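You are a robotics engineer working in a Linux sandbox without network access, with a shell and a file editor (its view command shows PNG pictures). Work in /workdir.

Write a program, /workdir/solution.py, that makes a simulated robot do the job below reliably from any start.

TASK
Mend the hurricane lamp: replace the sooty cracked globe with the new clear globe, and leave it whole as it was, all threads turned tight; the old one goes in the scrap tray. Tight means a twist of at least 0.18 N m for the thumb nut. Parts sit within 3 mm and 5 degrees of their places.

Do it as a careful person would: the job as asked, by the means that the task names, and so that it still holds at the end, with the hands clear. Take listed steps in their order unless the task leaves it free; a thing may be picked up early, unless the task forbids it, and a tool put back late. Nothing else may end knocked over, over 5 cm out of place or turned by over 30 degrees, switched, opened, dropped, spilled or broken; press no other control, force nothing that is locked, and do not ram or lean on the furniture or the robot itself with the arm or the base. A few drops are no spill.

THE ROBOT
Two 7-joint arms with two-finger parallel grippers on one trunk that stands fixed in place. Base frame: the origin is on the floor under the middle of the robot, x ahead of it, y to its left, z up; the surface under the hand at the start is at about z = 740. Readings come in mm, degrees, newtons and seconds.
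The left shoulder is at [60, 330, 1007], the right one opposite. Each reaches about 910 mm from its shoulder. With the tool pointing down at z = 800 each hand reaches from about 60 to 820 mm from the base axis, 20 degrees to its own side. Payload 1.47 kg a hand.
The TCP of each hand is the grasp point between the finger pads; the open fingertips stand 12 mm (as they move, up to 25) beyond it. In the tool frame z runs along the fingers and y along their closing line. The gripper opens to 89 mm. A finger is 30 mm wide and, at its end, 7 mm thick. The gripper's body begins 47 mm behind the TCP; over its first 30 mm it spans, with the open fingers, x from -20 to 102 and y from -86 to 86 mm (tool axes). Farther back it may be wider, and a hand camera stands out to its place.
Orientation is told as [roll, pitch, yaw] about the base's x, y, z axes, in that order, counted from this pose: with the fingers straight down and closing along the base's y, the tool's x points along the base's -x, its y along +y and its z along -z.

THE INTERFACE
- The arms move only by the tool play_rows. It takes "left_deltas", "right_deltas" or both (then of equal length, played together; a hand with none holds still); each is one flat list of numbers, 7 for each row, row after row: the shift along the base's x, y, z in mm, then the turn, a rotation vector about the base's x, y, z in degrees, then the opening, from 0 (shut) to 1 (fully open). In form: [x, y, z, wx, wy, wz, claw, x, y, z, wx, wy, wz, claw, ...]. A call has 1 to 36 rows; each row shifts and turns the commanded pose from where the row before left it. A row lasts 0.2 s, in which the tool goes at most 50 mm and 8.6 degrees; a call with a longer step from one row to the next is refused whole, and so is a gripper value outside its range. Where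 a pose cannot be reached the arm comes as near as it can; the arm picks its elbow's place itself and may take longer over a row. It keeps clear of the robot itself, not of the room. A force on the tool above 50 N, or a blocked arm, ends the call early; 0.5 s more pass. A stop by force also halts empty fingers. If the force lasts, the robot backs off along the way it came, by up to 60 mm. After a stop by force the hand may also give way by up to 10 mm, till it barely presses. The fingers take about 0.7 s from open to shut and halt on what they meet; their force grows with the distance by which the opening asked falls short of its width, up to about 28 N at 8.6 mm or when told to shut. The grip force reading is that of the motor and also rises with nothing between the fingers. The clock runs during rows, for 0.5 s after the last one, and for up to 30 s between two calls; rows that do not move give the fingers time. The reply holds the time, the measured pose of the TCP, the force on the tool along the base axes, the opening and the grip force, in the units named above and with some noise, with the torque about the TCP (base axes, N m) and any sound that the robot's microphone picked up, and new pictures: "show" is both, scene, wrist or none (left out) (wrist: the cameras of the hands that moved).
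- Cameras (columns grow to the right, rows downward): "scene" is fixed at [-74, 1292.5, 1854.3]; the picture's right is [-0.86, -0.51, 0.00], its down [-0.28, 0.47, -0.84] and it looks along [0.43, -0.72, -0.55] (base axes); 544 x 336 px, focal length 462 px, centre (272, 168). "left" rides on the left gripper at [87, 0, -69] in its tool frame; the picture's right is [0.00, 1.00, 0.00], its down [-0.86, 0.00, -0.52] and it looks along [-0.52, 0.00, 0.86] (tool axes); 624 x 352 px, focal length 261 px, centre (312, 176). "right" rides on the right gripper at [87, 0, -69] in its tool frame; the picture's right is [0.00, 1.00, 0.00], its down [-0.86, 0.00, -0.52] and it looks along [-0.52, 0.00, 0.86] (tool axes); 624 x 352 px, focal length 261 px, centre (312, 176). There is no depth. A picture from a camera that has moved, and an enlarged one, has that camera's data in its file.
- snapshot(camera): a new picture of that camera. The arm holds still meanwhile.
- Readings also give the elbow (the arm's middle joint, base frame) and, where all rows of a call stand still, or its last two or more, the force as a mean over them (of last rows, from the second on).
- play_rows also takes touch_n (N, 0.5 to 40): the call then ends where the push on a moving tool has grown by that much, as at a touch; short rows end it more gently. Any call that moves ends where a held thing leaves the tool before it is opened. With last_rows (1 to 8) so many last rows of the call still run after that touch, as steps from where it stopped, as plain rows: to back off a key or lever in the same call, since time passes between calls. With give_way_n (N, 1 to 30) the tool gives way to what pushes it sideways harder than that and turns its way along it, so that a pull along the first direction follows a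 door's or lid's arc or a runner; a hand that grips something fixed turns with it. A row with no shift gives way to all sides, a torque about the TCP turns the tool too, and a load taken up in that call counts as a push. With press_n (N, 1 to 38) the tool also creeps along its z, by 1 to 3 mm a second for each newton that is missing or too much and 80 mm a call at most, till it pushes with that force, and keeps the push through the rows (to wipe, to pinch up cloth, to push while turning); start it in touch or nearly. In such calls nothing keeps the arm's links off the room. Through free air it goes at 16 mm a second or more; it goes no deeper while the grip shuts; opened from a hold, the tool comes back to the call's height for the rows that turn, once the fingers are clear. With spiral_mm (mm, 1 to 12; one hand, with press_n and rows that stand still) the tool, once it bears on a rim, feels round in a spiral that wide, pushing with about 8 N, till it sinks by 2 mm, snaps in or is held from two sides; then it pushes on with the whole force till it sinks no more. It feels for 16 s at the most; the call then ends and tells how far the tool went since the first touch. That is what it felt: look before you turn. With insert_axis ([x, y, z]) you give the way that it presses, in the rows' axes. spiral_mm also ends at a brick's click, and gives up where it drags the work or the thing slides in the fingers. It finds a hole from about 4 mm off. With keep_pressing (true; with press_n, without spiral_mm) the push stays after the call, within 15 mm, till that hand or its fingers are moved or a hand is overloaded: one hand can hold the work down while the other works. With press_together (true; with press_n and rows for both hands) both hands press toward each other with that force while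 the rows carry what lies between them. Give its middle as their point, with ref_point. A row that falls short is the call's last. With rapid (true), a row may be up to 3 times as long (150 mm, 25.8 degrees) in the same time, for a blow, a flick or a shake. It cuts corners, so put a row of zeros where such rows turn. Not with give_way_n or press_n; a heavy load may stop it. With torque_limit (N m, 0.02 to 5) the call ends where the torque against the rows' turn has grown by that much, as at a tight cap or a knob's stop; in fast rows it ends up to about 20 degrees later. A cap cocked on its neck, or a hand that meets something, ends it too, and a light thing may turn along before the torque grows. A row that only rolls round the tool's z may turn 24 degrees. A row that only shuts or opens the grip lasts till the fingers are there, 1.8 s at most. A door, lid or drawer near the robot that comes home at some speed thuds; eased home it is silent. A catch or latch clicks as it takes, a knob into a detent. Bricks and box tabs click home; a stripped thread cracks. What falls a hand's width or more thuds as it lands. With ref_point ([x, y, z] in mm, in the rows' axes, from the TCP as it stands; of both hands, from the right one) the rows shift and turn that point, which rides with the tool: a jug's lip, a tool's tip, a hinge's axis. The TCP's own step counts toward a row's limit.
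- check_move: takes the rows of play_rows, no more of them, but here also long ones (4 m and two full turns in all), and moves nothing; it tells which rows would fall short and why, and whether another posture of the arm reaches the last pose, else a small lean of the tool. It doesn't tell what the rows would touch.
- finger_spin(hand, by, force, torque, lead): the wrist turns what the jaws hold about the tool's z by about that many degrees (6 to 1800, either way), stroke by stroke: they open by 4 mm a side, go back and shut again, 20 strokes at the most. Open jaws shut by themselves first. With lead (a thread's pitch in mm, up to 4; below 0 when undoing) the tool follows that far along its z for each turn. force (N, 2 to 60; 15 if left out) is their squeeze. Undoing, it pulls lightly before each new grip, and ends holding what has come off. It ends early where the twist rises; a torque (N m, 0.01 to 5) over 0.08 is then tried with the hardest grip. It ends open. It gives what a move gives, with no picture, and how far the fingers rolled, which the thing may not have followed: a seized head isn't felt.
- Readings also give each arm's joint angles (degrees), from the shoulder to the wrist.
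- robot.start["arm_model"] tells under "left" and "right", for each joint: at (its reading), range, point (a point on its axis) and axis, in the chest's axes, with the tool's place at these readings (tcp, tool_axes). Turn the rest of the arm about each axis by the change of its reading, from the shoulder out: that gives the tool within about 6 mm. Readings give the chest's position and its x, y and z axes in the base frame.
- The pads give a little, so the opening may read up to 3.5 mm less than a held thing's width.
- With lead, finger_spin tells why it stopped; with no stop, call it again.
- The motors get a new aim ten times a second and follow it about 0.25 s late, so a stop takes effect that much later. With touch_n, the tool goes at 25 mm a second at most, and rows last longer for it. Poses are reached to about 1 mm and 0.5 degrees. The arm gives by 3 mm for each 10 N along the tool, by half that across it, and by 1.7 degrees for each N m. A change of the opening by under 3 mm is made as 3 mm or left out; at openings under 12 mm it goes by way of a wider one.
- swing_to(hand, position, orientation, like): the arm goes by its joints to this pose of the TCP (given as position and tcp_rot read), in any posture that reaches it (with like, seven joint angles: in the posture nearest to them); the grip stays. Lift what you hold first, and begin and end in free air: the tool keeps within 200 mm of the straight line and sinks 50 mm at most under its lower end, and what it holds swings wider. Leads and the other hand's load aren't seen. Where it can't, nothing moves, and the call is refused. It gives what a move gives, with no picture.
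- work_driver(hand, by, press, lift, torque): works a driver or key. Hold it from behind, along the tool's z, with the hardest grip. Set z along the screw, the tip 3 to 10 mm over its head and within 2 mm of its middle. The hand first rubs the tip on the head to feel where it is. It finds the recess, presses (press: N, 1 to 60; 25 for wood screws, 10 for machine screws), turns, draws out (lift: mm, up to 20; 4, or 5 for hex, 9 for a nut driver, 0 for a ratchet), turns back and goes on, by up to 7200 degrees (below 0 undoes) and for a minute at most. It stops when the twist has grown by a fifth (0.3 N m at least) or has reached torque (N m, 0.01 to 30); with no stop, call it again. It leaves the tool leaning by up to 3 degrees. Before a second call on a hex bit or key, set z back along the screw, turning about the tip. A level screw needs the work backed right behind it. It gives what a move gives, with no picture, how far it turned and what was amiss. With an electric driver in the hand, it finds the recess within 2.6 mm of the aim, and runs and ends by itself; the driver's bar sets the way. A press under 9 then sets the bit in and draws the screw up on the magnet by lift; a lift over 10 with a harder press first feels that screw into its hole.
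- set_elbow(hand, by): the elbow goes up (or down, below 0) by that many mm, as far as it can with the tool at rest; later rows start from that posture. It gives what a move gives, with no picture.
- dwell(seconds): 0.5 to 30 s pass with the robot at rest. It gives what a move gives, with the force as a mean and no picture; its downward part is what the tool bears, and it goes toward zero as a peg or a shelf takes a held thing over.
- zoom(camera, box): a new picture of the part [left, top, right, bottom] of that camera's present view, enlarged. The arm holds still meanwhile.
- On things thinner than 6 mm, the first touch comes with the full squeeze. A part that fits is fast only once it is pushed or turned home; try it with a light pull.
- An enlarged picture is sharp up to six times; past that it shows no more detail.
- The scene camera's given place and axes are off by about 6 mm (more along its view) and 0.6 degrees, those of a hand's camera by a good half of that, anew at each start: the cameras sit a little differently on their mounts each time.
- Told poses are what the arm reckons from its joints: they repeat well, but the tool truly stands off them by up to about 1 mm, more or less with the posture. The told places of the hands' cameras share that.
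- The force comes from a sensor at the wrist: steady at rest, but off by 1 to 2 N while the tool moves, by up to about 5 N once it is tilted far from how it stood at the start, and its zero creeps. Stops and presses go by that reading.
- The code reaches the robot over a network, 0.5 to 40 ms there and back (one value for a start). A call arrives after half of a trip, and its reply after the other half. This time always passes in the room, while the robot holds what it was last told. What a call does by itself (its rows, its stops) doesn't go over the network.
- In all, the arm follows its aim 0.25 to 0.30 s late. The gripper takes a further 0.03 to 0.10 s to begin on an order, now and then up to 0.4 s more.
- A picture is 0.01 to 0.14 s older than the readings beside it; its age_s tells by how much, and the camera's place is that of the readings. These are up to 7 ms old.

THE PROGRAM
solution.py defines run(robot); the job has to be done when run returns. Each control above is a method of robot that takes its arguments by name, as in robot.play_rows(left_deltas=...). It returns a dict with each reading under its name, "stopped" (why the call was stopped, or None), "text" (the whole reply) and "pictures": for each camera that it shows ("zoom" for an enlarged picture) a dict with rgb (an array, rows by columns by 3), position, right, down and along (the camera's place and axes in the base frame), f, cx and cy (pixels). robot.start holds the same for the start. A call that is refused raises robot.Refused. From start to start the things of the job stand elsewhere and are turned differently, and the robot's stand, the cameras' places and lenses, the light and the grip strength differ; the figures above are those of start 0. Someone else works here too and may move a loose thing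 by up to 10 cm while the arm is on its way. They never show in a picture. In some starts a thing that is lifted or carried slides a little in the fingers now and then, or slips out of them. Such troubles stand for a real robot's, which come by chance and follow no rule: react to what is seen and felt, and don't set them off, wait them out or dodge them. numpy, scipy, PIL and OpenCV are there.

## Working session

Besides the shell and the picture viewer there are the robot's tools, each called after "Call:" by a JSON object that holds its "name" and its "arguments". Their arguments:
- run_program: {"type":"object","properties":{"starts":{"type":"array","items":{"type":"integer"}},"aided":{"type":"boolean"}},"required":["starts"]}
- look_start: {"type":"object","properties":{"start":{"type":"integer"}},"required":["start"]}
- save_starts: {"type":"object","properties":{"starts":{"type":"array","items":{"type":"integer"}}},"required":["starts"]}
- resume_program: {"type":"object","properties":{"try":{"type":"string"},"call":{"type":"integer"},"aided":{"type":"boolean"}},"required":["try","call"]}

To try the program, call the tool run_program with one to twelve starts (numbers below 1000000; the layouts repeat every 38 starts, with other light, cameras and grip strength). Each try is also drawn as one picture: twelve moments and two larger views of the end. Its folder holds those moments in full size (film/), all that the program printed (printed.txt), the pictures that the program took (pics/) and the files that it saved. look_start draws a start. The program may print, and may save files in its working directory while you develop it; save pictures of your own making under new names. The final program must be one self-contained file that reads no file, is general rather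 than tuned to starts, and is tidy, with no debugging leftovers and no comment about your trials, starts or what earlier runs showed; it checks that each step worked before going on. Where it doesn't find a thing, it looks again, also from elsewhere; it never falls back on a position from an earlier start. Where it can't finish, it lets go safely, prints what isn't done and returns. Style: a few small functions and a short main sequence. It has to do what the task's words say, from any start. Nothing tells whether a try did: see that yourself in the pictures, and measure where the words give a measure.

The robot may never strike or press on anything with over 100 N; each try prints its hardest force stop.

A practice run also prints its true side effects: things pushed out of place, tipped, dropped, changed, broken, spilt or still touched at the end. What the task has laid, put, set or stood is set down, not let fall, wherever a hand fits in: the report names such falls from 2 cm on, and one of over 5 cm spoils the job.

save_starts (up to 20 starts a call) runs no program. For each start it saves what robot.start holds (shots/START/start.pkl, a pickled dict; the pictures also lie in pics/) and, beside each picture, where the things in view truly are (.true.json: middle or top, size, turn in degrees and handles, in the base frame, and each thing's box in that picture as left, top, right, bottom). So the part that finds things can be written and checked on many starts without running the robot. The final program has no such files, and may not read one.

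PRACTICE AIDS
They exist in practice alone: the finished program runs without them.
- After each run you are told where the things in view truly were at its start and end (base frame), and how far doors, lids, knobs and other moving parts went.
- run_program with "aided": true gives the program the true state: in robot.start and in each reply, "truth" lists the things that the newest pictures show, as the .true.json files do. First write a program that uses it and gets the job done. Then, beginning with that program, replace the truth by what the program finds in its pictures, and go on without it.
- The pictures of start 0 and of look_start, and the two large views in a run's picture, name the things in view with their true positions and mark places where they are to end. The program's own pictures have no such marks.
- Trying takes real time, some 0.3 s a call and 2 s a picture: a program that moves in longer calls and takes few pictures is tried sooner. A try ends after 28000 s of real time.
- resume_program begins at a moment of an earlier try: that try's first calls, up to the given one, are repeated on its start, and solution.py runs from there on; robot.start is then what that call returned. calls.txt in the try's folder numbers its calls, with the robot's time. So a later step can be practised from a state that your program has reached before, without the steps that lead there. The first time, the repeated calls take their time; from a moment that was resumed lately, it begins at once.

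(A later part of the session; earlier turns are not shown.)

View /workdir/vm.png

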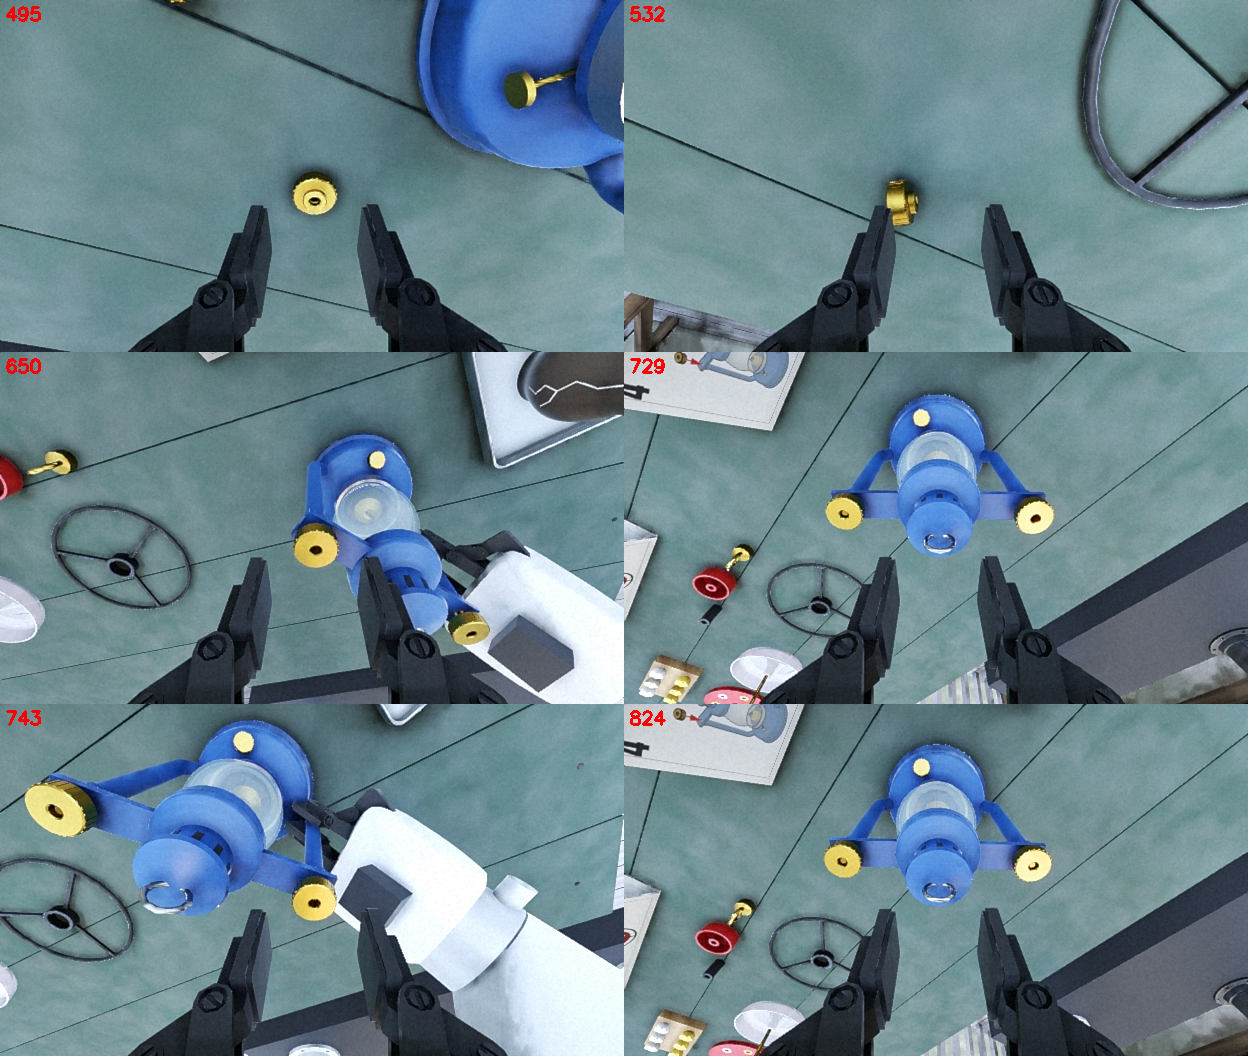

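Call:
{"name": "run_program", "arguments": {"starts": [2060,2061,2062,2063,2064,2065,2066,2067,2068,2069,2070,2071]}}

```text
start 2060: the program ran to its end; ended at 930 s after 561 calls; force stops 0; side effects: none; picture: runs/092_start2060/film.png
truly, at the start (base frame, mm): lamp tank middle [497.0, 8.0, 831.0], turned -107.0 degrees; clear globe middle [728.0, 89.0, 795.0], turned -143.0 degrees; lamp crown middle [497.0, 8.0, 934.0], turned -107.0 degrees; thumb nut middle [518.0, 73.0, 918.0], turned -107.0 degrees; thumb nut middle [477.0, -57.0, 918.0], turned -107.0 degrees; sooty cracked globe middle [497.0, 8.0, 851.0], turned -107.0 degrees; scrap tray top [760.0, -145.0, 744.0], turned -76.0 degrees
truly, at the end (base frame, mm): lamp tank middle [496.0, 9.0, 831.0], turned -104.0 degrees; clear globe middle [497.0, 9.0, 851.0], turned 170.0 degrees; lamp crown middle [497.0, 9.0, 934.0], turned -104.0 degrees; thumb nut middle [513.0, 75.0, 918.0], turned 18.0 degrees; thumb nut middle [480.0, -57.0, 918.0], turned 99.0 degrees; sooty cracked globe middle [760.0, -152.0, 799.0], turned -126.0 degrees; scrap tray top [760.0, -145.0, 744.0], turned -76.0 degrees
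The lamp is mended.

start 2061: the program ran to its end; ended at 929 s after 565 calls; force stops 0; side effects: none; picture: runs/092_start2061/film.png
truly, at the start (base frame, mm): lamp tank middle [670.0, 351.0, 831.0], turned -178.0 degrees; clear globe middle [465.0, 152.0, 795.0], turned 36.0 degrees; lamp crown middle [670.0, 351.0, 934.0], turned -178.0 degrees; thumb nut middle [738.0, 354.0, 918.0], turned -178.0 degrees; thumb nut middle [602.0, 349.0, 918.0], turned -178.0 degrees; sooty cracked globe middle [670.0, 351.0, 851.0], turned -178.0 degrees; scrap tray top [726.0, 187.0, 744.0], turned 88.0 degrees
truly, at the end (base frame, mm): lamp tank middle [665.0, 344.0, 831.0], turned 177.0 degrees; clear globe middle [665.0, 343.0, 851.0], turned 54.0 degrees; lamp crown middle [664.0, 344.0, 934.0], turned 177.0 degrees; thumb nut middle [732.0, 341.0, 918.0], turned -58.0 degrees; thumb nut middle [597.0, 347.0, 918.0], turned -29.0 degrees; sooty cracked globe middle [727.0, 184.0, 799.0], turned 171.0 degrees; scrap tray top [726.0, 187.0, 744.0], turned 88.0 degrees
The lamp is mended.

start 2062: the program ran to its end; ended at 1101 s after 661 calls; force stops 0; side effects: none; picture: runs/092_start2062/film.png
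truly, at the start (base frame, mm): lamp tank middle [671.0, 214.0, 831.0], turned -107.0 degrees; clear globe middle [569.0, 37.0, 795.0], turned 75.0 degrees; lamp crown middle [671.0, 214.0, 934.0], turned -107.0 degrees; thumb nut middle [691.0, 279.0, 918.0], turned -107.0 degrees; thumb nut middle [652.0, 148.0, 918.0], turned -107.0 degrees; sooty cracked globe middle [671.0, 214.0, 851.0], turned -107.0 degrees; scrap tray top [785.0, 3.0, 744.0], turned -81.0 degrees
truly, at the end (base frame, mm): lamp tank middle [675.0, 210.0, 831.0], turned -106.0 degrees; clear globe middle [676.0, 211.0, 851.0], turned 39.0 degrees; lamp crown middle [675.0, 210.0, 934.0], turned -106.0 degrees; thumb nut middle [693.0, 275.0, 918.0], turned 25.0 degrees; thumb nut middle [656.0, 144.0, 918.0], turned 30.0 degrees; sooty cracked globe middle [789.0, 0.0, 799.0], turned -54.0 degrees
fit crown: the crown hangs badly in the fingers
fit crown: the crown hangs badly in the fingers
The lamp is mended.

start 2063: the program ran to its end; ended at 943 s after 579 calls; force stops 0; side effects: none; picture: runs/092_start2063/film.png
truly, at the start (base frame, mm): lamp tank middle [644.0, 119.0, 831.0], turned -114.0 degrees; clear globe middle [637.0, -75.0, 795.0], turned 126.0 degrees; lamp crown middle [644.0, 119.0, 934.0], turned -114.0 degrees; thumb nut middle [672.0, 181.0, 918.0], turned -114.0 degrees; thumb nut middle [616.0, 57.0, 918.0], turned -114.0 degrees; sooty cracked globe middle [644.0, 119.0, 851.0], turned -114.0 degrees; scrap tray top [788.0, -123.0, 744.0], turned -87.0 degrees
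truly, at the end (base frame, mm): lamp tank middle [647.0, 114.0, 831.0], turned -115.0 degrees; clear globe middle [646.0, 113.0, 851.0], turned 88.0 degrees; lamp crown middle [647.0, 114.0, 934.0], turned -115.0 degrees; thumb nut middle [676.0, 175.0, 918.0], turned 34.0 degrees; thumb nut middle [618.0, 52.0, 918.0], turned 21.0 degrees; sooty cracked globe middle [789.0, -117.0, 799.0], turned -133.0 degrees
The lamp is mended.

start 2064: the program ran to its end; ended at 900 s after 568 calls; force stops 0; side effects: none; picture: runs/092_start2064/film.png
truly, at the start (base frame, mm): lamp tank middle [583.0, 227.0, 831.0], turned -63.0 degrees; clear globe middle [445.0, 11.0, 795.0], turned 164.0 degrees; lamp crown middle [583.0, 227.0, 934.0], turned -63.0 degrees; thumb nut middle [552.0, 287.0, 918.0], turned -63.0 degrees; thumb nut middle [613.0, 166.0, 918.0], turned -63.0 degrees; sooty cracked globe middle [583.0, 227.0, 851.0], turned -63.0 degrees; scrap tray top [658.0, -18.0, 744.0], turned 66.0 degrees
truly, at the end (base frame, mm): lamp tank middle [581.0, 227.0, 831.0], turned -64.0 degrees; clear globe middle [582.0, 226.0, 851.0], turned -178.0 degrees; lamp crown middle [581.0, 227.0, 934.0], turned -65.0 degrees; thumb nut middle [552.0, 288.0, 918.0], turned 84.0 degrees; thumb nut middle [611.0, 166.0, 918.0], turned 76.0 degrees; sooty cracked globe middle [661.0, -19.0, 799.0], turned -75.0 degrees; scrap tray top [658.0, -18.0, 744.0], turned 66.0 degrees; perch ring middle [615.0, 570.0, 746.0], turned -90.0 degrees
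The lamp is mended.

start 2065: the program ran to its end; ended at 911 s after 585 calls; force stops 0; side effects: none; picture: runs/092_start2065/film.png
truly, at the start (base frame, mm): lamp tank middle [573.0, 140.0, 831.0], turned -88.0 degrees; clear globe middle [514.0, -69.0, 795.0], turned -61.0 degrees; lamp crown middle [573.0, 140.0, 934.0], turned -88.0 degrees; thumb nut middle [571.0, 208.0, 918.0], turned -88.0 degrees; thumb nut middle [575.0, 72.0, 918.0], turned -88.0 degrees; sooty cracked globe middle [573.0, 140.0, 851.0], turned -88.0 degrees; scrap tray top [678.0, -47.0, 744.0], turned -99.0 degrees
truly, at the end (base frame, mm): lamp tank middle [569.0, 141.0, 831.0], turned -75.0 degrees; clear globe middle [569.0, 139.0, 851.0], turned -50.0 degrees; lamp crown middle [569.0, 141.0, 934.0], turned -75.0 degrees; thumb nut middle [552.0, 206.0, 918.0], turned -48.0 degrees; thumb nut middle [587.0, 75.0, 918.0], turned 69.0 degrees; sooty cracked globe middle [679.0, -49.0, 799.0], turned -66.0 degrees; perch ring middle [615.0, 520.0, 746.0], turned -90.0 degrees
The lamp is mended.

start 2066: the program ran to its end; ended at 886 s after 559 calls; force stops 0; side effects: none; picture: runs/092_start2066/film.png
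truly, at the start (base frame, mm): lamp tank middle [554.0, 176.0, 831.0], turned -6.0 degrees; clear globe middle [551.0, 26.0, 795.0], turned -34.0 degrees; lamp crown middle [554.0, 176.0, 934.0], turned -6.0 degrees; thumb nut middle [486.0, 183.0, 918.0], turned -6.0 degrees; thumb nut middle [621.0, 169.0, 918.0], turned -6.0 degrees; sooty cracked globe middle [554.0, 176.0, 851.0], turned -6.0 degrees; scrap tray top [716.0, -25.0, 744.0], turned -66.0 degrees
truly, at the end (base frame, mm): lamp tank middle [554.0, 176.0, 831.0], turned -10.0 degrees; clear globe middle [554.0, 176.0, 851.0], turned -27.0 degrees; lamp crown middle [554.0, 176.0, 934.0], turned -10.0 degrees; thumb nut middle [487.0, 188.0, 918.0], turned 131.0 degrees; thumb nut middle [621.0, 164.0, 918.0], turned 116.0 degrees; sooty cracked globe middle [717.0, -26.0, 799.0], turned -15.0 degrees; perch ring middle [615.0, 570.0, 746.0], turned -90.0 degrees
The lamp is mended.

start 2067: the program ran to its end; ended at 893 s after 564 calls; force stops 0; side effects: none; picture: runs/092_start2067/film.png
truly, at the start (base frame, mm): lamp tank middle [599.0, 216.0, 831.0], turned -29.0 degrees; clear globe middle [579.0, -23.0, 795.0], turned -86.0 degrees; lamp crown middle [599.0, 216.0, 934.0], turned -29.0 degrees; thumb nut middle [540.0, 249.0, 918.0], turned -29.0 degrees; thumb nut middle [658.0, 182.0, 918.0], turned -29.0 degrees; sooty cracked globe middle [599.0, 216.0, 851.0], turned -29.0 degrees; scrap tray top [742.0, 4.0, 744.0], turned 15.0 degrees
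truly, at the end (base frame, mm): lamp tank middle [594.0, 214.0, 831.0], turned -25.0 degrees; clear globe middle [595.0, 214.0, 851.0], turned -68.0 degrees; lamp crown middle [594.0, 214.0, 934.0], turned -25.0 degrees; thumb nut middle [533.0, 243.0, 918.0], turned 124.0 degrees; thumb nut middle [656.0, 185.0, 918.0], turned 132.0 degrees; sooty cracked globe middle [743.0, 3.0, 799.0], turned -34.0 degrees; scrap tray top [742.0, 4.0, 744.0], turned 15.0 degrees
The lamp is mended.

start 2068: the program ran to its end; ended at 906 s after 568 calls; force stops 0; side effects: none; picture: runs/092_start2068/film.png
truly, at the start (base frame, mm): lamp tank middle [553.0, 185.0, 831.0], turned -63.0 degrees; clear globe middle [763.0, 126.0, 795.0], turned -142.0 degrees; lamp crown middle [553.0, 185.0, 934.0], turned -63.0 degrees; thumb nut middle [522.0, 246.0, 918.0], turned -63.0 degrees; thumb nut middle [584.0, 125.0, 918.0], turned -63.0 degrees; sooty cracked globe middle [553.0, 185.0, 851.0], turned -63.0 degrees; scrap tray top [727.0, -50.0, 744.0], turned -67.0 degrees
truly, at the end (base frame, mm): lamp tank middle [560.0, 180.0, 831.0], turned -64.0 degrees; clear globe middle [561.0, 179.0, 851.0], turned -158.0 degrees; lamp crown middle [560.0, 180.0, 934.0], turned -64.0 degrees; thumb nut middle [530.0, 241.0, 918.0], turned 85.0 degrees; thumb nut middle [590.0, 119.0, 918.0], turned 70.0 degrees; sooty cracked globe middle [727.0, -53.0, 799.0], turned -65.0 degrees; scrap tray top [727.0, -50.0, 744.0], turned -67.0 degrees
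The lamp is mended.

start 2069: the program ran to its end; ended at 975 s after 582 calls; force stops 0; side effects: none; picture: runs/092_start2069/film.png
truly, at the start (base frame, mm): lamp tank middle [703.0, 209.0, 831.0], turned -132.0 degrees; clear globe middle [492.0, 81.0, 795.0], turned -61.0 degrees; lamp crown middle [703.0, 209.0, 934.0], turned -132.0 degrees; thumb nut middle [749.0, 259.0, 918.0], turned -132.0 degrees; thumb nut middle [658.0, 158.0, 918.0], turned -132.0 degrees; sooty cracked globe middle [703.0, 209.0, 851.0], turned -132.0 degrees; scrap tray top [415.0, -109.0, 744.0], turned 80.0 degrees; scrap tray middle [415.0, -109.0, 752.0], turned 80.0 degrees
truly, at the end (base frame, mm): lamp tank middle [702.0, 206.0, 831.0], turned -130.0 degrees; clear globe middle [701.0, 205.0, 851.0], turned -24.0 degrees; lamp crown middle [702.0, 206.0, 934.0], turned -131.0 degrees; thumb nut middle [746.0, 258.0, 918.0], turned 98.0 degrees; thumb nut middle [658.0, 154.0, 918.0], turned -11.0 degrees; sooty cracked globe middle [418.0, -111.0, 799.0], turned 171.0 degrees; scrap tray top [415.0, -109.0, 744.0], turned 80.0 degrees; perch ring middle [615.0, 520.0, 746.0], turned -90.0 degrees
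fit new globe: an outline is not clear in the picture
The lamp is mended.

start 2070: the program ran to its end; ended at 1268 s after 751 calls; force stops 0; side effects: none; picture: runs/092_start2070/film.png
truly, at the start (base frame, mm): lamp tank middle [572.0, 145.0, 831.0], turned -88.0 degrees; clear globe middle [534.0, -19.0, 795.0], turned 136.0 degrees; lamp crown middle [572.0, 145.0, 934.0], turned -88.0 degrees; thumb nut middle [570.0, 213.0, 918.0], turned -88.0 degrees; thumb nut middle [574.0, 77.0, 918.0], turned -88.0 degrees; sooty cracked globe middle [572.0, 145.0, 851.0], turned -88.0 degrees; scrap tray top [767.0, -89.0, 744.0], turned 169.0 degrees
truly, at the end (base frame, mm): lamp tank middle [572.0, 139.0, 831.0], turned -88.0 degrees; clear globe middle [571.0, 139.0, 851.0], turned 142.0 degrees; lamp crown middle [572.0, 139.0, 934.0], turned -88.0 degrees; thumb nut middle [569.0, 207.0, 918.0], turned 33.0 degrees; thumb nut middle [574.0, 71.0, 918.0], turned -58.0 degrees; sooty cracked globe middle [769.0, -88.0, 799.0], turned -129.0 degrees
remove nut: the thumb nut slipped out of the fingers
fit crown: the crown is not where it was
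start nut: the thumb nut slipped out of the fingers
The lamp is mended.

start 2071: the program ran to its end; ended at 941 s after 581 calls; force stops 0; side effects: none; picture: runs/092_start2071/film.png
truly, at the start (base frame, mm): lamp tank middle [602.0, 21.0, 831.0], turned -125.0 degrees; clear globe middle [491.0, -184.0, 795.0], turned 86.0 degrees; lamp crown middle [602.0, 21.0, 934.0], turned -125.0 degrees; thumb nut middle [641.0, 77.0, 918.0], turned -125.0 degrees; thumb nut middle [563.0, -35.0, 918.0], turned -125.0 degrees; sooty cracked globe middle [602.0, 21.0, 851.0], turned -125.0 degrees; scrap tray top [676.0, -224.0, 744.0], turned -93.0 degrees
truly, at the end (base frame, mm): lamp tank middle [606.0, 11.0, 831.0], turned -126.0 degrees; clear globe middle [605.0, 10.0, 851.0], turned 50.0 degrees; lamp crown middle [606.0, 11.0, 934.0], turned -126.0 degrees; thumb nut middle [646.0, 66.0, 918.0], turned 15.0 degrees; thumb nut middle [566.0, -44.0, 918.0], turned 8.0 degrees; sooty cracked globe middle [676.0, -225.0, 799.0], turned -144.0 degrees
The lamp is mended.
```

View /workdir/runs/092_start2070/film.png

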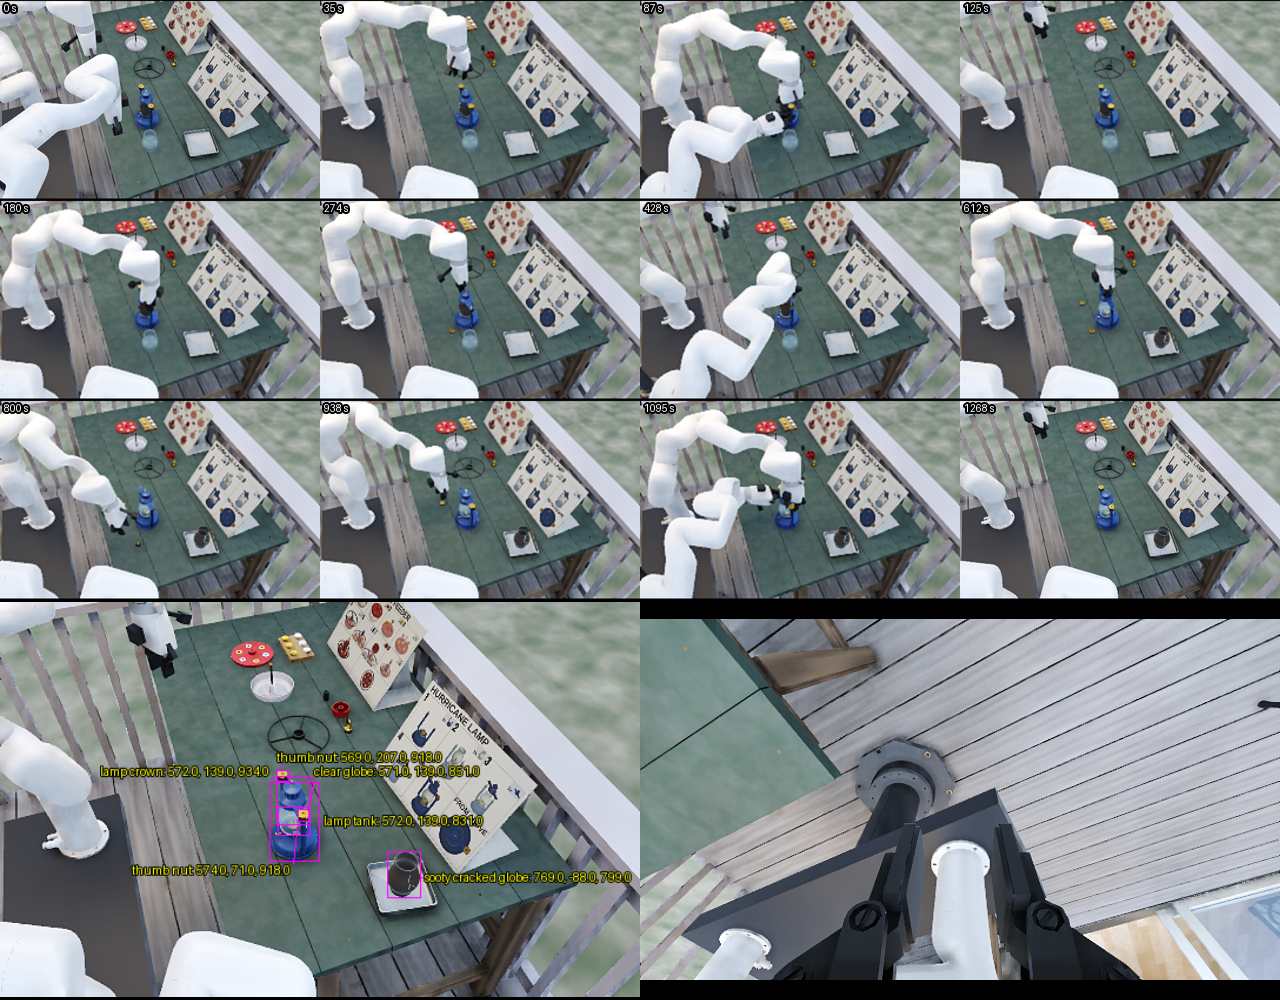

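View /workdir/runs/092_start2065/film.png

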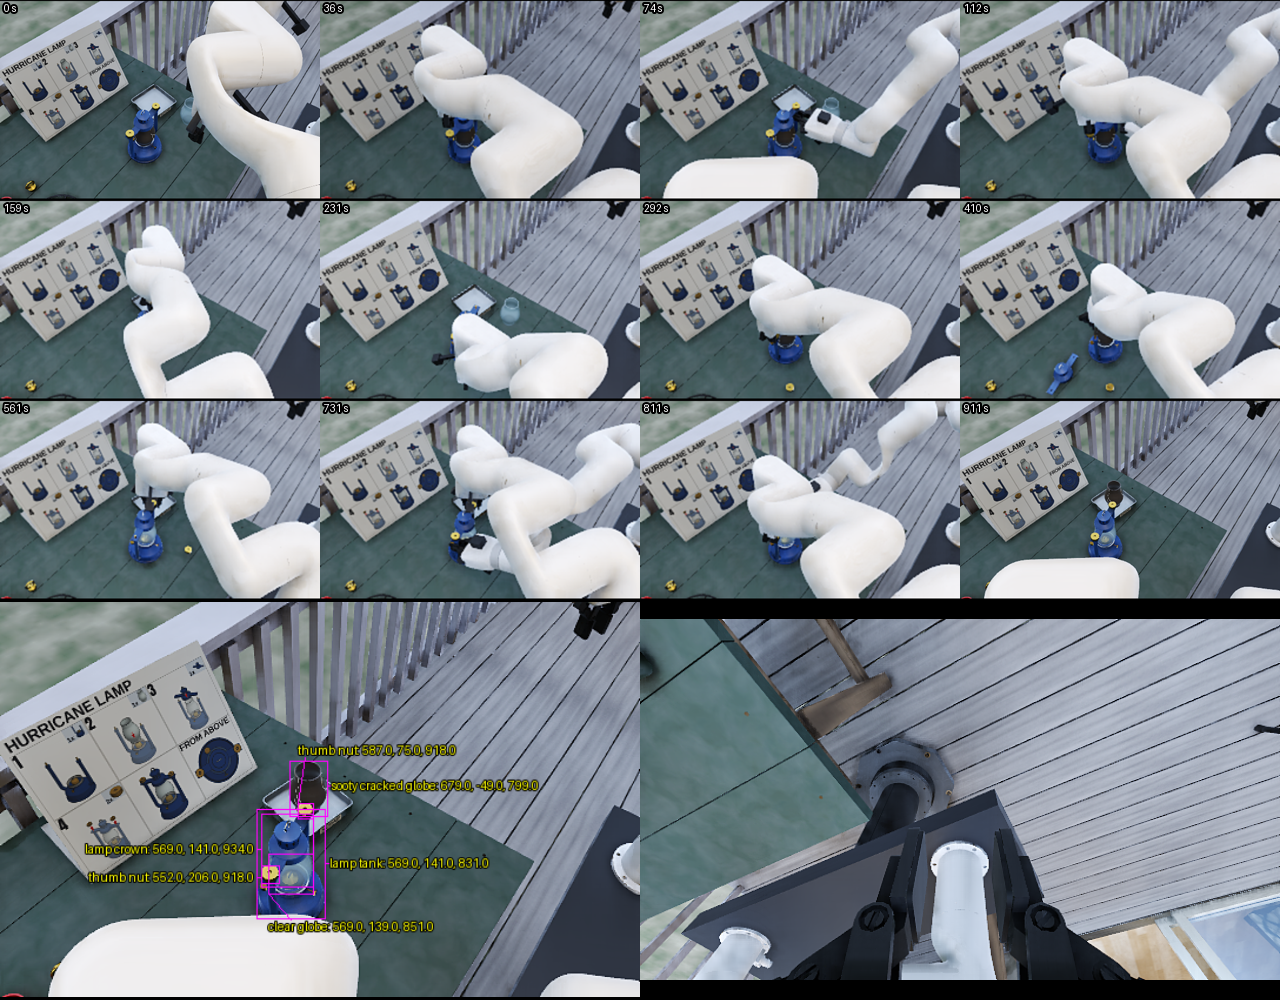

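```bash
cd /workdir && sed -n 1,520p solution.py
```

```text
"""Mend the hurricane lamp: nuts and crown off, old globe into the tray, new globe in, crown and nuts back on.

Lengths are in mm and angles in degrees, in the base frame unless a name says otherwise.
"""
from collections import namedtuple
from contextlib import contextmanager, suppress
from copy import copy
from itertools import product

import cv2
import numpy as np
from scipy import ndimage
from scipy.optimize import least_squares
from scipy.spatial.transform import Rotation

UP = np.array([0.0, 0.0, 1.0])
SHOULDER = {"left": np.array([60.0, 330.0, 1007.0]), "right": np.array([60.0, -330.0, 1007.0])}
FOLDED, STRETCHED, REACH = 245.0, 645.0, 860.0
FULL_GAP = 88.8
CAMERA = np.array([87.0, 0.0, -69.0])

TABLE = 740.0
TABLE_COLOUR = np.array([100.0, 128.0, 126.0])
TRAY_FLOOR = TABLE + 4
GLOBE_SEAT = TABLE + 56
CROWN_SEAT = TABLE + 158
NUT_SEAT = TABLE + 171
STUD_TIP = TABLE + 182
POST_RADIUS = 68.0
GLOBE_HEIGHT = 110.0
NUT_HEIGHT, NUT_FLATS = 14.0, 24.0
THREAD_TURNS, PITCH = 6, 1.0
TIGHT = 0.18
SLIDE = 13.0


class Setback(Exception):
    """A step did not work as meant."""


class FellShort(Setback):
    """An arm could not follow its rows."""


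def wrap(angle, period=360.0):
    return (angle + period / 2) % period - period / 2


def unit(angle):
    return np.array([np.cos(np.radians(angle)), np.sin(np.radians(angle)), 0.0])


def bearing(v):
    return np.degrees(np.arctan2(v[1], v[0]))


def at(xy, z):
    return np.array([xy[0], xy[1], z], float)


def apart(a, b):
    """Distance as seen from above."""
    return np.linalg.norm(np.asarray(a)[..., :2] - np.asarray(b)[..., :2], axis=-1)


def ramp(value, low, high):
    return np.clip((value - low) / (high - low), 0, 1).astype(np.float32)


# ---------------------------------------------------------------- seeing

def first_gain(picture):
    """Rough gains for a camera with any colour cast: the table is the least red of the large things in its picture."""
    rgb = picture["rgb"][picture["rgb"][..., 1] > 50]
    ranked = rgb[np.argsort(rgb[:, 0] / rgb[:, 1])]
    return TABLE_COLOUR / np.median(ranked[len(ranked) // 12:len(ranked) // 4], axis=0)


def white_balance(picture, gain):
    """Gains that give the table its usual green, if the picture shows enough of it; `gain` is a first guess."""
    rgb = picture["rgb"][::2, ::2].reshape(-1, 3).astype(float)
    for _ in range(3):
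        r, g, b = (rgb * gain).T
        green = (g > 1.09 * r) & (g > 0.86 * b) & (g > 50)
        if green.mean() > 0.2:
            gain = TABLE_COLOUR / np.median(rgb[green], axis=0)
    return gain


class View:
    """A picture, split into layers of colour, with its camera."""

    def __init__(self, picture, gain, mount):
        self.told = picture["position"], np.column_stack([picture["right"], picture["down"], picture["along"]])
        self.f, self.middle = picture["f"], np.array([picture["cx"], picture["cy"]]) - 0.5
        self.remount(mount)
        r, g, b = np.moveaxis((picture["rgb"] * gain).astype(np.float32), 2, 0)
        light = (r + g + b) / 3
        brass = ramp(np.minimum(r, g) - b, 5, 45)
        blue = ramp(b - g, 18, 42)
        green = ramp((g - r) / (g + 10), 0.08, 0.13) * (1 - blue)
        grey = (1 - green) * (1 - blue) * (1 - brass)
        self.layers = {
            "seen": np.ones_like(light), "light": light, "brass": brass, "blue": blue, "blue light": ramp(b, 0, 255),
            "paint": blue * ramp(b, 110, 160),
            "gold": brass * ramp(r, 90, 170),
            "bare": green * ramp(light, 165, 150) * ramp(light, 65, 85),
            "white": ramp(light, 150, 175),
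            "glass": green * ramp(light, 135, 150),
            "lit glass": np.maximum(ramp(g - r, 8, 16), ramp(light, 225, 240)) * ramp(b - g, 55, 40) * ramp(b, 150, 170),
            "soot": grey * ramp(light, 135, 115),
            "lit soot": grey * ramp(light, 180, 165) * ramp(b - r, 15, 5),
        }

    def hide(self, points):
        """Leave out what this cloud of points covers."""
        outline = cv2.convexHull(self.pixel(points).astype(np.int32))
        self.layers = {**self.layers, "seen": cv2.fillConvexPoly(self.layers["seen"].copy(), outline, 0)}

    def remount(self, mount):
        """Correct the told place of the camera by a shift and a turn along its own axes."""
        position, frame = self.told
        self.origin = position + frame @ mount[:3]
        self.frame = frame @ Rotation.from_rotvec(mount[3:], degrees=True).as_matrix()

    def pixel(self, points):
        local = (points - self.origin) @ self.frame
        return self.middle + self.f * local[..., :2] / np.maximum(local[..., 2:], 1)

    def on_level(self, pixel, z):
        ray = self.frame @ [*(pixel - self.middle) / self.f, 1]
        return self.origin + ray * (z - self.origin[2]) / ray[2]

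    def sample(self, layer, points):
        return cv2.remap(self.layers[layer], self.pixel(points).astype(np.float32), None, cv2.INTER_LINEAR)


def grid(centre, half, cell):
    steps = np.arange(-round(half / cell), round(half / cell) + 1) * cell
    return np.stack(np.meshgrid(steps, steps, [0], indexing="ij"), -1)[:, :, 0] + centre


def plan(views, layer, points):
    """What the views together show of a layer at these points; "ridge" is a bright line or edge, "line" only the former."""
    cell = points[1, 0, 0] - points[0, 0, 0]
    maps = [view.sample("light" if layer in ("ridge", "line") else layer, points) for view in views]
    if layer == "ridge":
        maps = [ramp(ndimage.gaussian_filter(m, 0.8 / cell) - ndimage.gaussian_filter(m, 3.5 / cell), 0, 4) for m in maps]
    elif layer == "line":
        maps = [ramp(ndimage.white_tophat(m, round(9 / cell)), 8, 30) for m in maps]
    seen = [view.sample("seen", points) for view in views]
    return (sum(m * s for m, s in zip(maps, seen)) + 0.003) / (sum(seen) + 0.01)


def ring(inner, outer):
    return lambda u, v: (inner <= np.hypot(u, v)) & (np.hypot(u, v) < outer)


def square(inner, outer):
    return lambda u, v: (inner <= np.maximum(abs(u), abs(v))) & (np.maximum(abs(u), abs(v)) < outer)


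def bars(along, across):
    """Four rectangles, mirrored about both axes."""
    return lambda u, v: (along[0] <= abs(u)) & (abs(u) < along[1]) & (across[0] <= abs(v)) & (abs(v) < across[1])


def patch(along, across):
    """Two rectangles, mirrored about the first axis."""
    return lambda u, v: (along[0] <= u) & (u < along[1]) & (across[0] <= abs(v)) & (abs(v) < across[1])


def vase(inner, outer, along=(-99, 99)):
    """A stretch of a band round the outline of a globe on its side; the first axis points from its belly to its neck."""
    def outline(u, v):
        beyond = np.maximum(abs(u - 9) - 58, abs(v) - np.interp(u, [-39, -17, 0, 19, 41], [28, 36, 38.5, 34, 27]))
        return (inner <= beyond) & (beyond < outer) & (along[0] <= u) & (u < along[1])
    return outline


class Shape:
    """How a thing looks from above. Each part is (layer, height over its foot, outline, whether the layer is there)."""

    def __init__(self, size, cell, parts, yaws=(0,)):
        self.size, self.cell, self.parts, self.yaws = size, cell, parts, yaws

    def scores(self, views, centre, half):
        """The places round `centre`, how well the thing fits at each (0 to 1), and turned how."""
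        points, local = grid(centre, half + self.size, self.cell), grid(0, self.size, self.cell)
        maps = [plan(views, layer, points + height * UP) for layer, height, _, _ in self.parts]
        best, turned = np.zeros((2, *points.shape[:2]), np.float32)
        for yaw in self.yaws:
            score = np.ones_like(best)
            for layer_map, (_, _, outline, there) in zip(maps, self.parts):
                mask = outline(local @ unit(yaw), local @ unit(yaw + 90))
                share = cv2.filter2D(layer_map, -1, mask / mask.sum())
                score *= share if there else 1 - share
            best, turned = np.maximum(score, best), np.where(score > best, yaw, turned)
        return points, best * (apart(points, centre) <= half), turned

    def find(self, views, centre, half):
        points, score, yaw = self.scores(views, centre, half)
        best = np.unravel_index(score.argmax(), score.shape)
        return points[best].copy(), float(yaw[best]), float(score[best])


TANK = Shape(90, 3, [("blue", 32, ring(44, 57), True), ("bare", 15, ring(72, 88), True)])
POSTS = Shape(74, 1.5, [("brass", 179, bars((66, 70), (0, 2)), True)], np.arange(0, 180, 1.5))
NUTS = Shape(82, 1.5, [("gold", 185, lambda u, v: ring(5, 12)(abs(u) - POST_RADIUS, v), True)], np.arange(0, 180, 1.5))
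NUT = Shape(20, 1, [("gold", 14, ring(5, 11), True), ("gold", 14, ring(15, 19), False)])
BRASS_BIT = Shape(28, 2, [("brass", 10, ring(0, 9), True), ("brass", 10, ring(20, 28), False)])
NUT_ON_EDGE = Shape(17, 0.5, [("brass", 12, patch((-3, 7), (0, 12)), True), ("brass", 12, patch((-7, -3), (0, 6)), True),
                              ("brass", 12, patch((-7, -4), (8, 13)), False), ("brass", 12, patch((8, 11), (0, 13)), False)],
                    np.arange(0, 360, 4))
CROWN = Shape(86, 2, [("blue", 13, bars((36, 80), (0, 10)), True), ("blue", 13, bars((45, 82), (13, 20)), False),
                      ("blue", 13, bars((82, 86), (0, 10)), False), ("blue", 47, ring(0, 21), True)], np.arange(0, 180, 3))
CROWN_HOLE, NUT_HOLE = (Shape(8, 0.5, [(layer, 0, ring(4.6, 7), True), (layer, 0, ring(0, 3.2), False)])
                        for layer in ("paint", "gold"))
TRAY, TRAY_CLOSE_BY = (Shape(110, 2, [("white", 4, square(0, 58), True), (rim, 25, square(66, 70), True),
                                      ("white", 25, square(71, 78), False)], np.arange(0, 90, 3)) for rim in ("ridge", "line"))
RIM = Shape(32, 1.25, [("ridge", 110, ring(24.5, 27), True), ("ridge", 110, ring(29, 32), False)])
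NEW_GLOBE = Shape(32, 1.25, RIM.parts + [("glass", 45, ring(0, 32), True)])
OLD_GLOBE = Shape(38, 1.25, RIM.parts[:1] + [("soot", 55, ring(20, 36), True)])
NEW_FALLEN, OLD_FALLEN = (Shape(84, 2, [(layer, 35, vase(-14, -1, (-99, -22)), True), (layer, 35, vase(-14, -1, (40, 99)), True),
                                        (layer, 35, vase(2, 9), False)], np.arange(0, 360, 6))
                          for layer in ("lit glass", "lit soot"))
GALLERY = Shape(58, 1.25, [("ridge", 65, ring(31, 34), True), ("blue", 32, ring(46, 57), True)])


def fit_circle(view, layer, centre, radius, edge=1):
    """Centre and radius of a level circle: a bright line (edge 0), or where the layer ends (1) or begins (-1)."""
    ways = np.array([unit(angle) for angle in range(0, 360, 4)])
    model = np.column_stack([ways[:, :2], np.ones(len(ways))])
    radii = radius + np.arange(-2 - min(2.5, radius / 3), 2 + min(2.5, radius / 3), 0.1)
    for _ in range(2):
        points = centre + ways[:, None] * radii[:, None]
        profile = view.sample(layer, points)
        slope = edge * ndimage.gaussian_filter1d(profile, 3, order=1) if edge else ndimage.gaussian_filter1d(profile, 9, order=2)
        strength = -slope[:, 20:-20] * view.sample("seen", points)[:, 20:-20]
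        found, peak = radii[20:-20][strength.argmax(1)], strength.max(1)
        clear = peak > 0.25 * np.percentile(peak, 75)
        fit = least_squares(lambda p: clear * (model @ p - found), [0, 0, radius], loss="cauchy", f_scale=0.2).x
        centre = centre + at(fit, 0)
    if np.mean(clear & (abs(model @ fit - found) < 0.6)) < 0.5:
        raise Setback("an outline is not clear in the picture")
    return centre, fit[2]


def stud_tip(view, guess):
    """The top of the stud nearest to the guess: the end of its brass streak that points away from the camera."""
    points = grid(at(guess, STUD_TIP), 30, 0.2)
    labels, count = ndimage.label(view.sample("brass", points) > 0.5)
    away = bearing(guess - view.origin)
    tips = []
    for label in range(1, count + 1):
        streak = points[labels == label]
        along, across = streak @ unit(away), streak @ unit(away + 90)
        head = across[along > along.max() - 5]
        if 4.5 < np.ptp(head) < 7.5 and len(head) > 300:
            tips.append(at((along.max() - 2.1) * unit(away) + head.mean() * unit(away + 90), STUD_TIP))
    tip = min(tips, key=lambda t: apart(t, guess), default=None)
    if tip is None or apart(tip, guess) > 15:
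        raise Setback("a stud is not in sight")
    return tip


# ---------------------------------------------------------------- moving

def axes_of(stance):
    """Tool axes for (heading, lean, spin): the fingers lean out along the heading, the side that the camera is on unless spun."""
    heading, lean, spin = stance
    return Rotation.from_euler("ZYZ", [heading, -lean, spin], degrees=True).as_matrix() @ np.diag([1.0, -1.0, -1.0])


def tip_length(gap):
    """How far the fingertips stand beyond the TCP."""
    return np.interp(gap, [0, 27, 53, 70, 89], [24.4, 25.1, 22.6, 19.0, 12.2])


def hand_balls(gap):
    """Balls (x, y, z, radius), in the tool frame, that stand for the fingers, knuckles, camera and wrist."""
    side = gap / 2
    half = [(x, side + 3.5, z, 4) for x in (-11, 0, 11) for z in (tip_length(gap) - 4, 6)]
    half += [(-6, side + 9, -16, 10), (6, side + 9, -16, 10), (0, side + 22, -55, 20), (84, 28, -69, 19)]
    middle = [(84, 0, -69, 19), (48, 0, -75, 28)] + [(0, 0, z, 46) for z in (-95, -145, -195, -247)]
    return np.array(half + [(x, -y, z, r) for x, y, z, r in half] + middle)


class Hand:
    """One arm. `aim` and `stance` are the pose that it is told to hold; `load` is the part that it carries.

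    `balks` are the poses that it has fallen short of.
    """

    def __init__(self, robot, side):
        self.robot, self.side, self.sign = robot, side, 1 if side == "left" else -1
        self.claw, self.stance, self.balks = 1.0, None, []
        self.load = self.load_foot = self.load_yaw = self.load_balls = self.sag = None
        self.gain, self.mount = first_gain(robot.start["pictures"][side]), np.zeros(6)
        self.read(robot.start)
        self.aim, self.aim_axes = self.pos, self.axes
        self.idle_force, self.idle_twist = self.force, self.twist

    def read(self, reply):
        self.pos, self.force, torque, turn, self.gap, self.elbow = (
            np.array(reply[f"{self.side}_{name}"], float)
            for name in ("position", "contact_force", "wrist_torque", "tcp_rot", "finger_gap", "elbow"))
        self.axes = Rotation.from_euler("xyz", turn, degrees=True).as_matrix() @ np.diag([-1.0, 1.0, -1.0])
        self.twist = torque[2]

    def call(self, control, **arguments):
        try:
            return getattr(self.robot, control)(**arguments)
        except self.robot.Refused as refusal:
            raise Setback(f"the robot refused: {refusal}")

    def view(self, picture):
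        side, tip = self.gap / 2, tip_length(self.gap) + 1
        finger = np.array([(x, side + y, z) for x in (-15, 15) for y, z in ((0, tip), (8, tip), (0, -45), (40, -45))])
        view = View(picture, self.gain, self.mount)
        for y in (-1, 1):
            view.hide(self.pos + finger * [1, y, 1] @ self.axes.T)
        return view

    def look(self):
        picture = self.call("snapshot", camera=self.side)["pictures"][self.side]
        self.gain = white_balance(picture, self.gain)
        return self.view(picture)

    def zoom(self, view, points, margin):
        """An enlarged picture of these points; `view` is a look from where the hand is now."""
        corners = np.array([(x, y, 0) for x in (-margin, margin) for y in (-margin, margin)])
        pixels = view.pixel(np.reshape(points, (-1, 1, 3)) + corners).reshape(-1, 2)
        box = np.clip([pixels.min(0), pixels.max(0)], 0, 2 * view.middle + 1)
        return self.view(self.call("zoom", camera=self.side, box=box.ravel().tolist())["pictures"]["zoom"])

    def outward(self, point):
        return bearing(point - SHOULDER[self.side])

    def facing(self, point, swivel=0.0, lean=0.0):
        """The stance at this point with the wrist turned by `swivel` from the middle of its range."""
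        return np.array([self.outward(point) + swivel, lean, 0.0])

    def stretch(self, point, stance):
        """How far the wrist joint is from the shoulder in this pose."""
        along = axes_of(stance)[:, 2]
        wrist = point - 247 * along - SHOULDER[self.side]
        across = wrist - (wrist @ along) * along
        return np.linalg.norm(wrist - 76 * across / np.linalg.norm(across))

    def reaches(self, point, stance):
        """Whether the arm is neither folded nor stretched too far, with its wrist clear of the other shoulder."""
        wrist = point - 247 * axes_of(stance)[:, 2]
        return apart(wrist, SHOULDER[self.side] * [1, -1, 1]) > 200 and FOLDED < self.stretch(point, stance) < STRETCHED

    def at_ease(self, point, stance):
        """False near a balk or the trunk, and where the tool points backward or so nearly along the forearm that it may spin."""
        wrist = point - 247 * axes_of(stance)[:, 2]
        if wrist[0] < 180 or any(apart(point, p) < 200 and abs(stance - s).sum() < 40 for p, s in self.balks):
            return False
        swivel, lean = abs(wrap(stance[0] + 180 * (stance[1] < 0) - self.outward(point))), abs(stance[1])
        straight = np.interp(self.stretch(point, stance), [300, 480, 600, 640], [8, 24, 40, 55]) + (point[2] - TABLE) / 10
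        return lean <= straight if swivel < 75 else swivel <= 110 or lean < 20

    def within_reach(self, point, stance):
        """The point, shifted from or toward the shoulder as far as the arm needs."""
        while self.stretch(point, stance) < FOLDED:
            point = point + 2 * unit(self.outward(point))
        while self.stretch(point, stance) > STRETCHED and apart(point, SHOULDER[self.side]) > 200:
            point = point - 2 * unit(self.outward(point))
        return point

    def swing(self, point, stance, wrist=(0, 70, 0)):
        """Go by the joints, elbow up, with the wrist's joints near the given angles."""
        point, axes = np.array(point, float), axes_of(stance)
        angles = Rotation.from_matrix(axes @ np.diag([-1.0, 1.0, -1.0])).as_euler("xyz", degrees=True)
        posture = [-self.sign * float(self.outward(point)), 10, 0, 100, *wrist]
        self.read(self.call("swing_to", hand=self.side, position=point.tolist(), orientation=angles.tolist(), like=posture))
        self.aim, self.aim_axes, self.stance = point, axes, np.array(stance, float)

    def play(self, rows, point, stance, **options):
        """Play the rows that lead to this pose; False if a touch or a torque that was asked for ended them."""
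        for first in range(0, len(rows), 36):
            flat = [float(value) for row in rows[first:first + 36] for value in row]
            reply = self.call("play_rows", **{self.side + "_deltas": flat}, **options)
            self.read(reply)
            if reply["stopped"]:
                break
        stop = reply["stopped"] or ""
        self.aim, self.aim_axes = point, axes_of(stance)
        if stop:
            passed = np.linspace(self.stance, stance, 200)
            stance = max(passed, key=lambda s: np.sum(axes_of(s) * self.axes))
            self.aim_axes = axes_of(stance) if "row's line" in stop else self.axes
        self.stance = stance
        if stop or "press_n" in options or np.linalg.norm(self.force) < 3:
            self.aim = np.clip(point, self.pos - 0.5, self.pos + 0.5)
        if self.load and (self.gap < self.load.width / 3 or "left the tool" in stop):
            name, self.load.lost, self.load = self.load.name, True, None
            raise Setback(f"the {name} slipped out of the fingers")
        if stop and "asked" not in stop:
            raise Setback(stop)
        if not stop and "press_n" not in options and np.linalg.norm(self.pos - point) > 8:
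            self.balks.append((point, stance))
            raise FellShort(f"the {self.side} hand fell short")
        return not stop

    def move(self, point, stance=None, step=30.0, turn=7.0, rest=0, **options):
        stance = self.stance if stance is None else np.array(stance, float)
        askew = Rotation.from_matrix(self.aim_axes @ axes_of(self.stance).T).as_rotvec(degrees=True)
        angle = abs(stance - self.stance).sum() + np.linalg.norm(askew)
        count = int(np.ceil(max(1, np.linalg.norm(point - self.aim) / step, angle / turn)))
        axes = [Rotation.from_rotvec(rest_of, degrees=True).as_matrix() @ axes_of(passed)
                for rest_of, passed in zip(np.linspace(askew, 0, count + 1), np.linspace(self.stance, stance, count + 1))]
        turns = [Rotation.from_matrix(new @ old.T).as_rotvec(degrees=True) for old, new in zip(axes, axes[1:])]
        rows = [[*(point - self.aim) / count, *turn, self.claw] for turn in turns]
        return self.play(rows + [[0] * 6 + [self.claw]] * rest, point, stance, **options)

    def roll(self, angle, rise=0.0, turn=24.0, rest=0, **options):
        """Turn the upright tool about its own axis, counterclockwise as seen from above."""
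        if not np.allclose(self.aim_axes, axes_of(self.stance)):
            self.move(self.aim)
        count = int(np.ceil(max(1, abs(angle) / turn)))
        rows = [[0, 0, rise / count, 0, 0, angle / count, self.claw]] * count + [[0] * 6 + [self.claw]] * rest
        return self.play(rows, self.aim + rise * UP, self.stance + [angle, 0, 0], **options)

    def swivel_to(self, swivel):
        self.roll(self.outward(self.aim) + swivel - self.stance[0])

    def settle(self, point):
        """Go to the point, and make good what the arm is then seen to miss it by."""
        self.move(point, step=10)
        for _ in range(3):
            if apart(self.pos, point) > 0.25:
                self.move(self.aim + at(point - self.pos, 0))

    def creep(self, point, touch=6):
        """Approach gently; nothing should be in the way."""
        if not self.move(point, step=5, touch_n=touch):
            raise Setback(f"something is in the way of the {self.side} hand")

    def lower(self, point, tries=3, beyond=7):
        """Go down until something bears the hand, at most so far beyond the point, and tell how far above the point that is."""
        for _ in range(tries):
            if self.move(point - beyond * UP, step=1.2, touch_n=3):
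                raise Setback(f"nothing bears the {self.load.name}")
            if self.pos[2] - point[2] < 3:
                break
        return self.pos[2] - point[2]

    def open(self, gap):
        self.claw = min(1.0, gap / FULL_GAP)
        self.play([[0] * 6 + [self.claw]], self.aim, self.stance)

    def grasp(self, part):
        self.idle_force, self.idle_twist = self.force, self.twist
        self.open(0)
        if not (9 if part.tilt == 90 else part.width - 5) < self.gap < part.width + 3:
            raise Setback(f"the fingers missed the {part.name}")

    def take(self, part):
        """Note how the part sits in the fingers; `sag` is how much lower it may have come to hang since."""
        self.load, self.load_yaw = part, part.yaw - self.stance[0]
        self.load_foot = (part.foot - self.pos) @ self.axes
        self.load_balls, self.sag = np.pad((part.underside() - self.pos) @ self.axes, ((0, 0), (0, 1))), SLIDE

    def release(self):
        part, self.load = self.load, None
        part.foot, part.yaw = self.pos + self.axes @ self.load_foot, self.stance[0] + self.load_yaw
        self.open(part.width + 15)

    def carrying_to(self, foot, stance):
        """Where the TCP is when the load stands at `foot`."""
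        return foot - axes_of(stance) @ self.load_foot

    def columns(self):
        """The room that the wrist and forearm take up, for the other arm to keep out of."""
        wrist = self.pos - 247 * self.axes[:, 2]
        links = [(self.pos - 150 * self.axes[:, 2], 55), *((p, 95) for p in np.linspace(wrist, self.elbow, 4))]
        return [(x, y, radius, TABLE, z + 1.3 * radius) for (x, y, z), radius in links]

    def clearance(self, point, stance, columns, gap=None):
        """The least distance of the hand, its load and its forearm from upright columns (x, y, radius, bottom, top).

        The elbow is up with an upright tool; with a leaning one it may swing out to either side.
        """
        balls, axes = hand_balls(self.gap if gap is None else gap), axes_of(stance)
        if self.load:
            balls = np.vstack([balls, self.load_balls, self.load_balls - [*self.sag * axes[2], 0]])
        wrist = point - 247 * axes[:, 2]
        sway = 120 * unit(self.outward(wrist) + 90) * (stance[2] == 0)
        bends = (-sway, 0, sway) if abs(stance[1]) > 20 else (110 * UP,)
        forearm = np.vstack([np.linspace(wrist, (wrist + SHOULDER[self.side]) / 2 + bend, 5) for bend in bends])
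        centres, radii = np.vstack([point + balls[:, :3] @ axes.T, forearm]), np.append(balls[:, 3], [60] * len(forearm))
        beside = apart(centres[:, None], columns) - columns[:, 2]
        beyond = np.maximum(columns[:, 3] - centres[:, 2:], centres[:, 2:] - columns[:, 4])
        outside = np.hypot(beside.clip(0), beyond.clip(0)) + np.maximum(beside, beyond).clip(None, 0)
        return (outside - radii[:, None]).min(initial=STRETCHED)

    def way_clearance(self, start, end, columns, gap=None):
        """The least clearance on the straight way between two poses (point, stance)."""
        count = int(np.linalg.norm(end[0] - start[0]) / 10 + abs(end[1] - start[1]).sum() / 6) + 2
        way = zip(np.linspace(start[0], end[0], count), np.linspace(start[1], end[1], count))
        return min(self.clearance(point, stance, columns, gap) for point, stance in way)

# ---------------------------------------------------------------- the things

Form = namedtuple("Form", "shape bulk width hold ahead", defaults=(0, 0, 0))


class Thing:
    """Something on the table, with the forms in which it may be found.

    A form gives its shape, its bulk as upright cylinders (offset, bearing, radius, bottom, top), the width across which
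    the fingers take it, and how far over and ahead of its foot the TCP then is. `undone` counts a nut's turns off its seat,
    `tilt` is 90 for one on edge and 180 for one upside down, and `misses` are places where it could not be had.
    """

    def __init__(self, name, *forms, fitted=False):
        self.name, self.forms = name, forms
```

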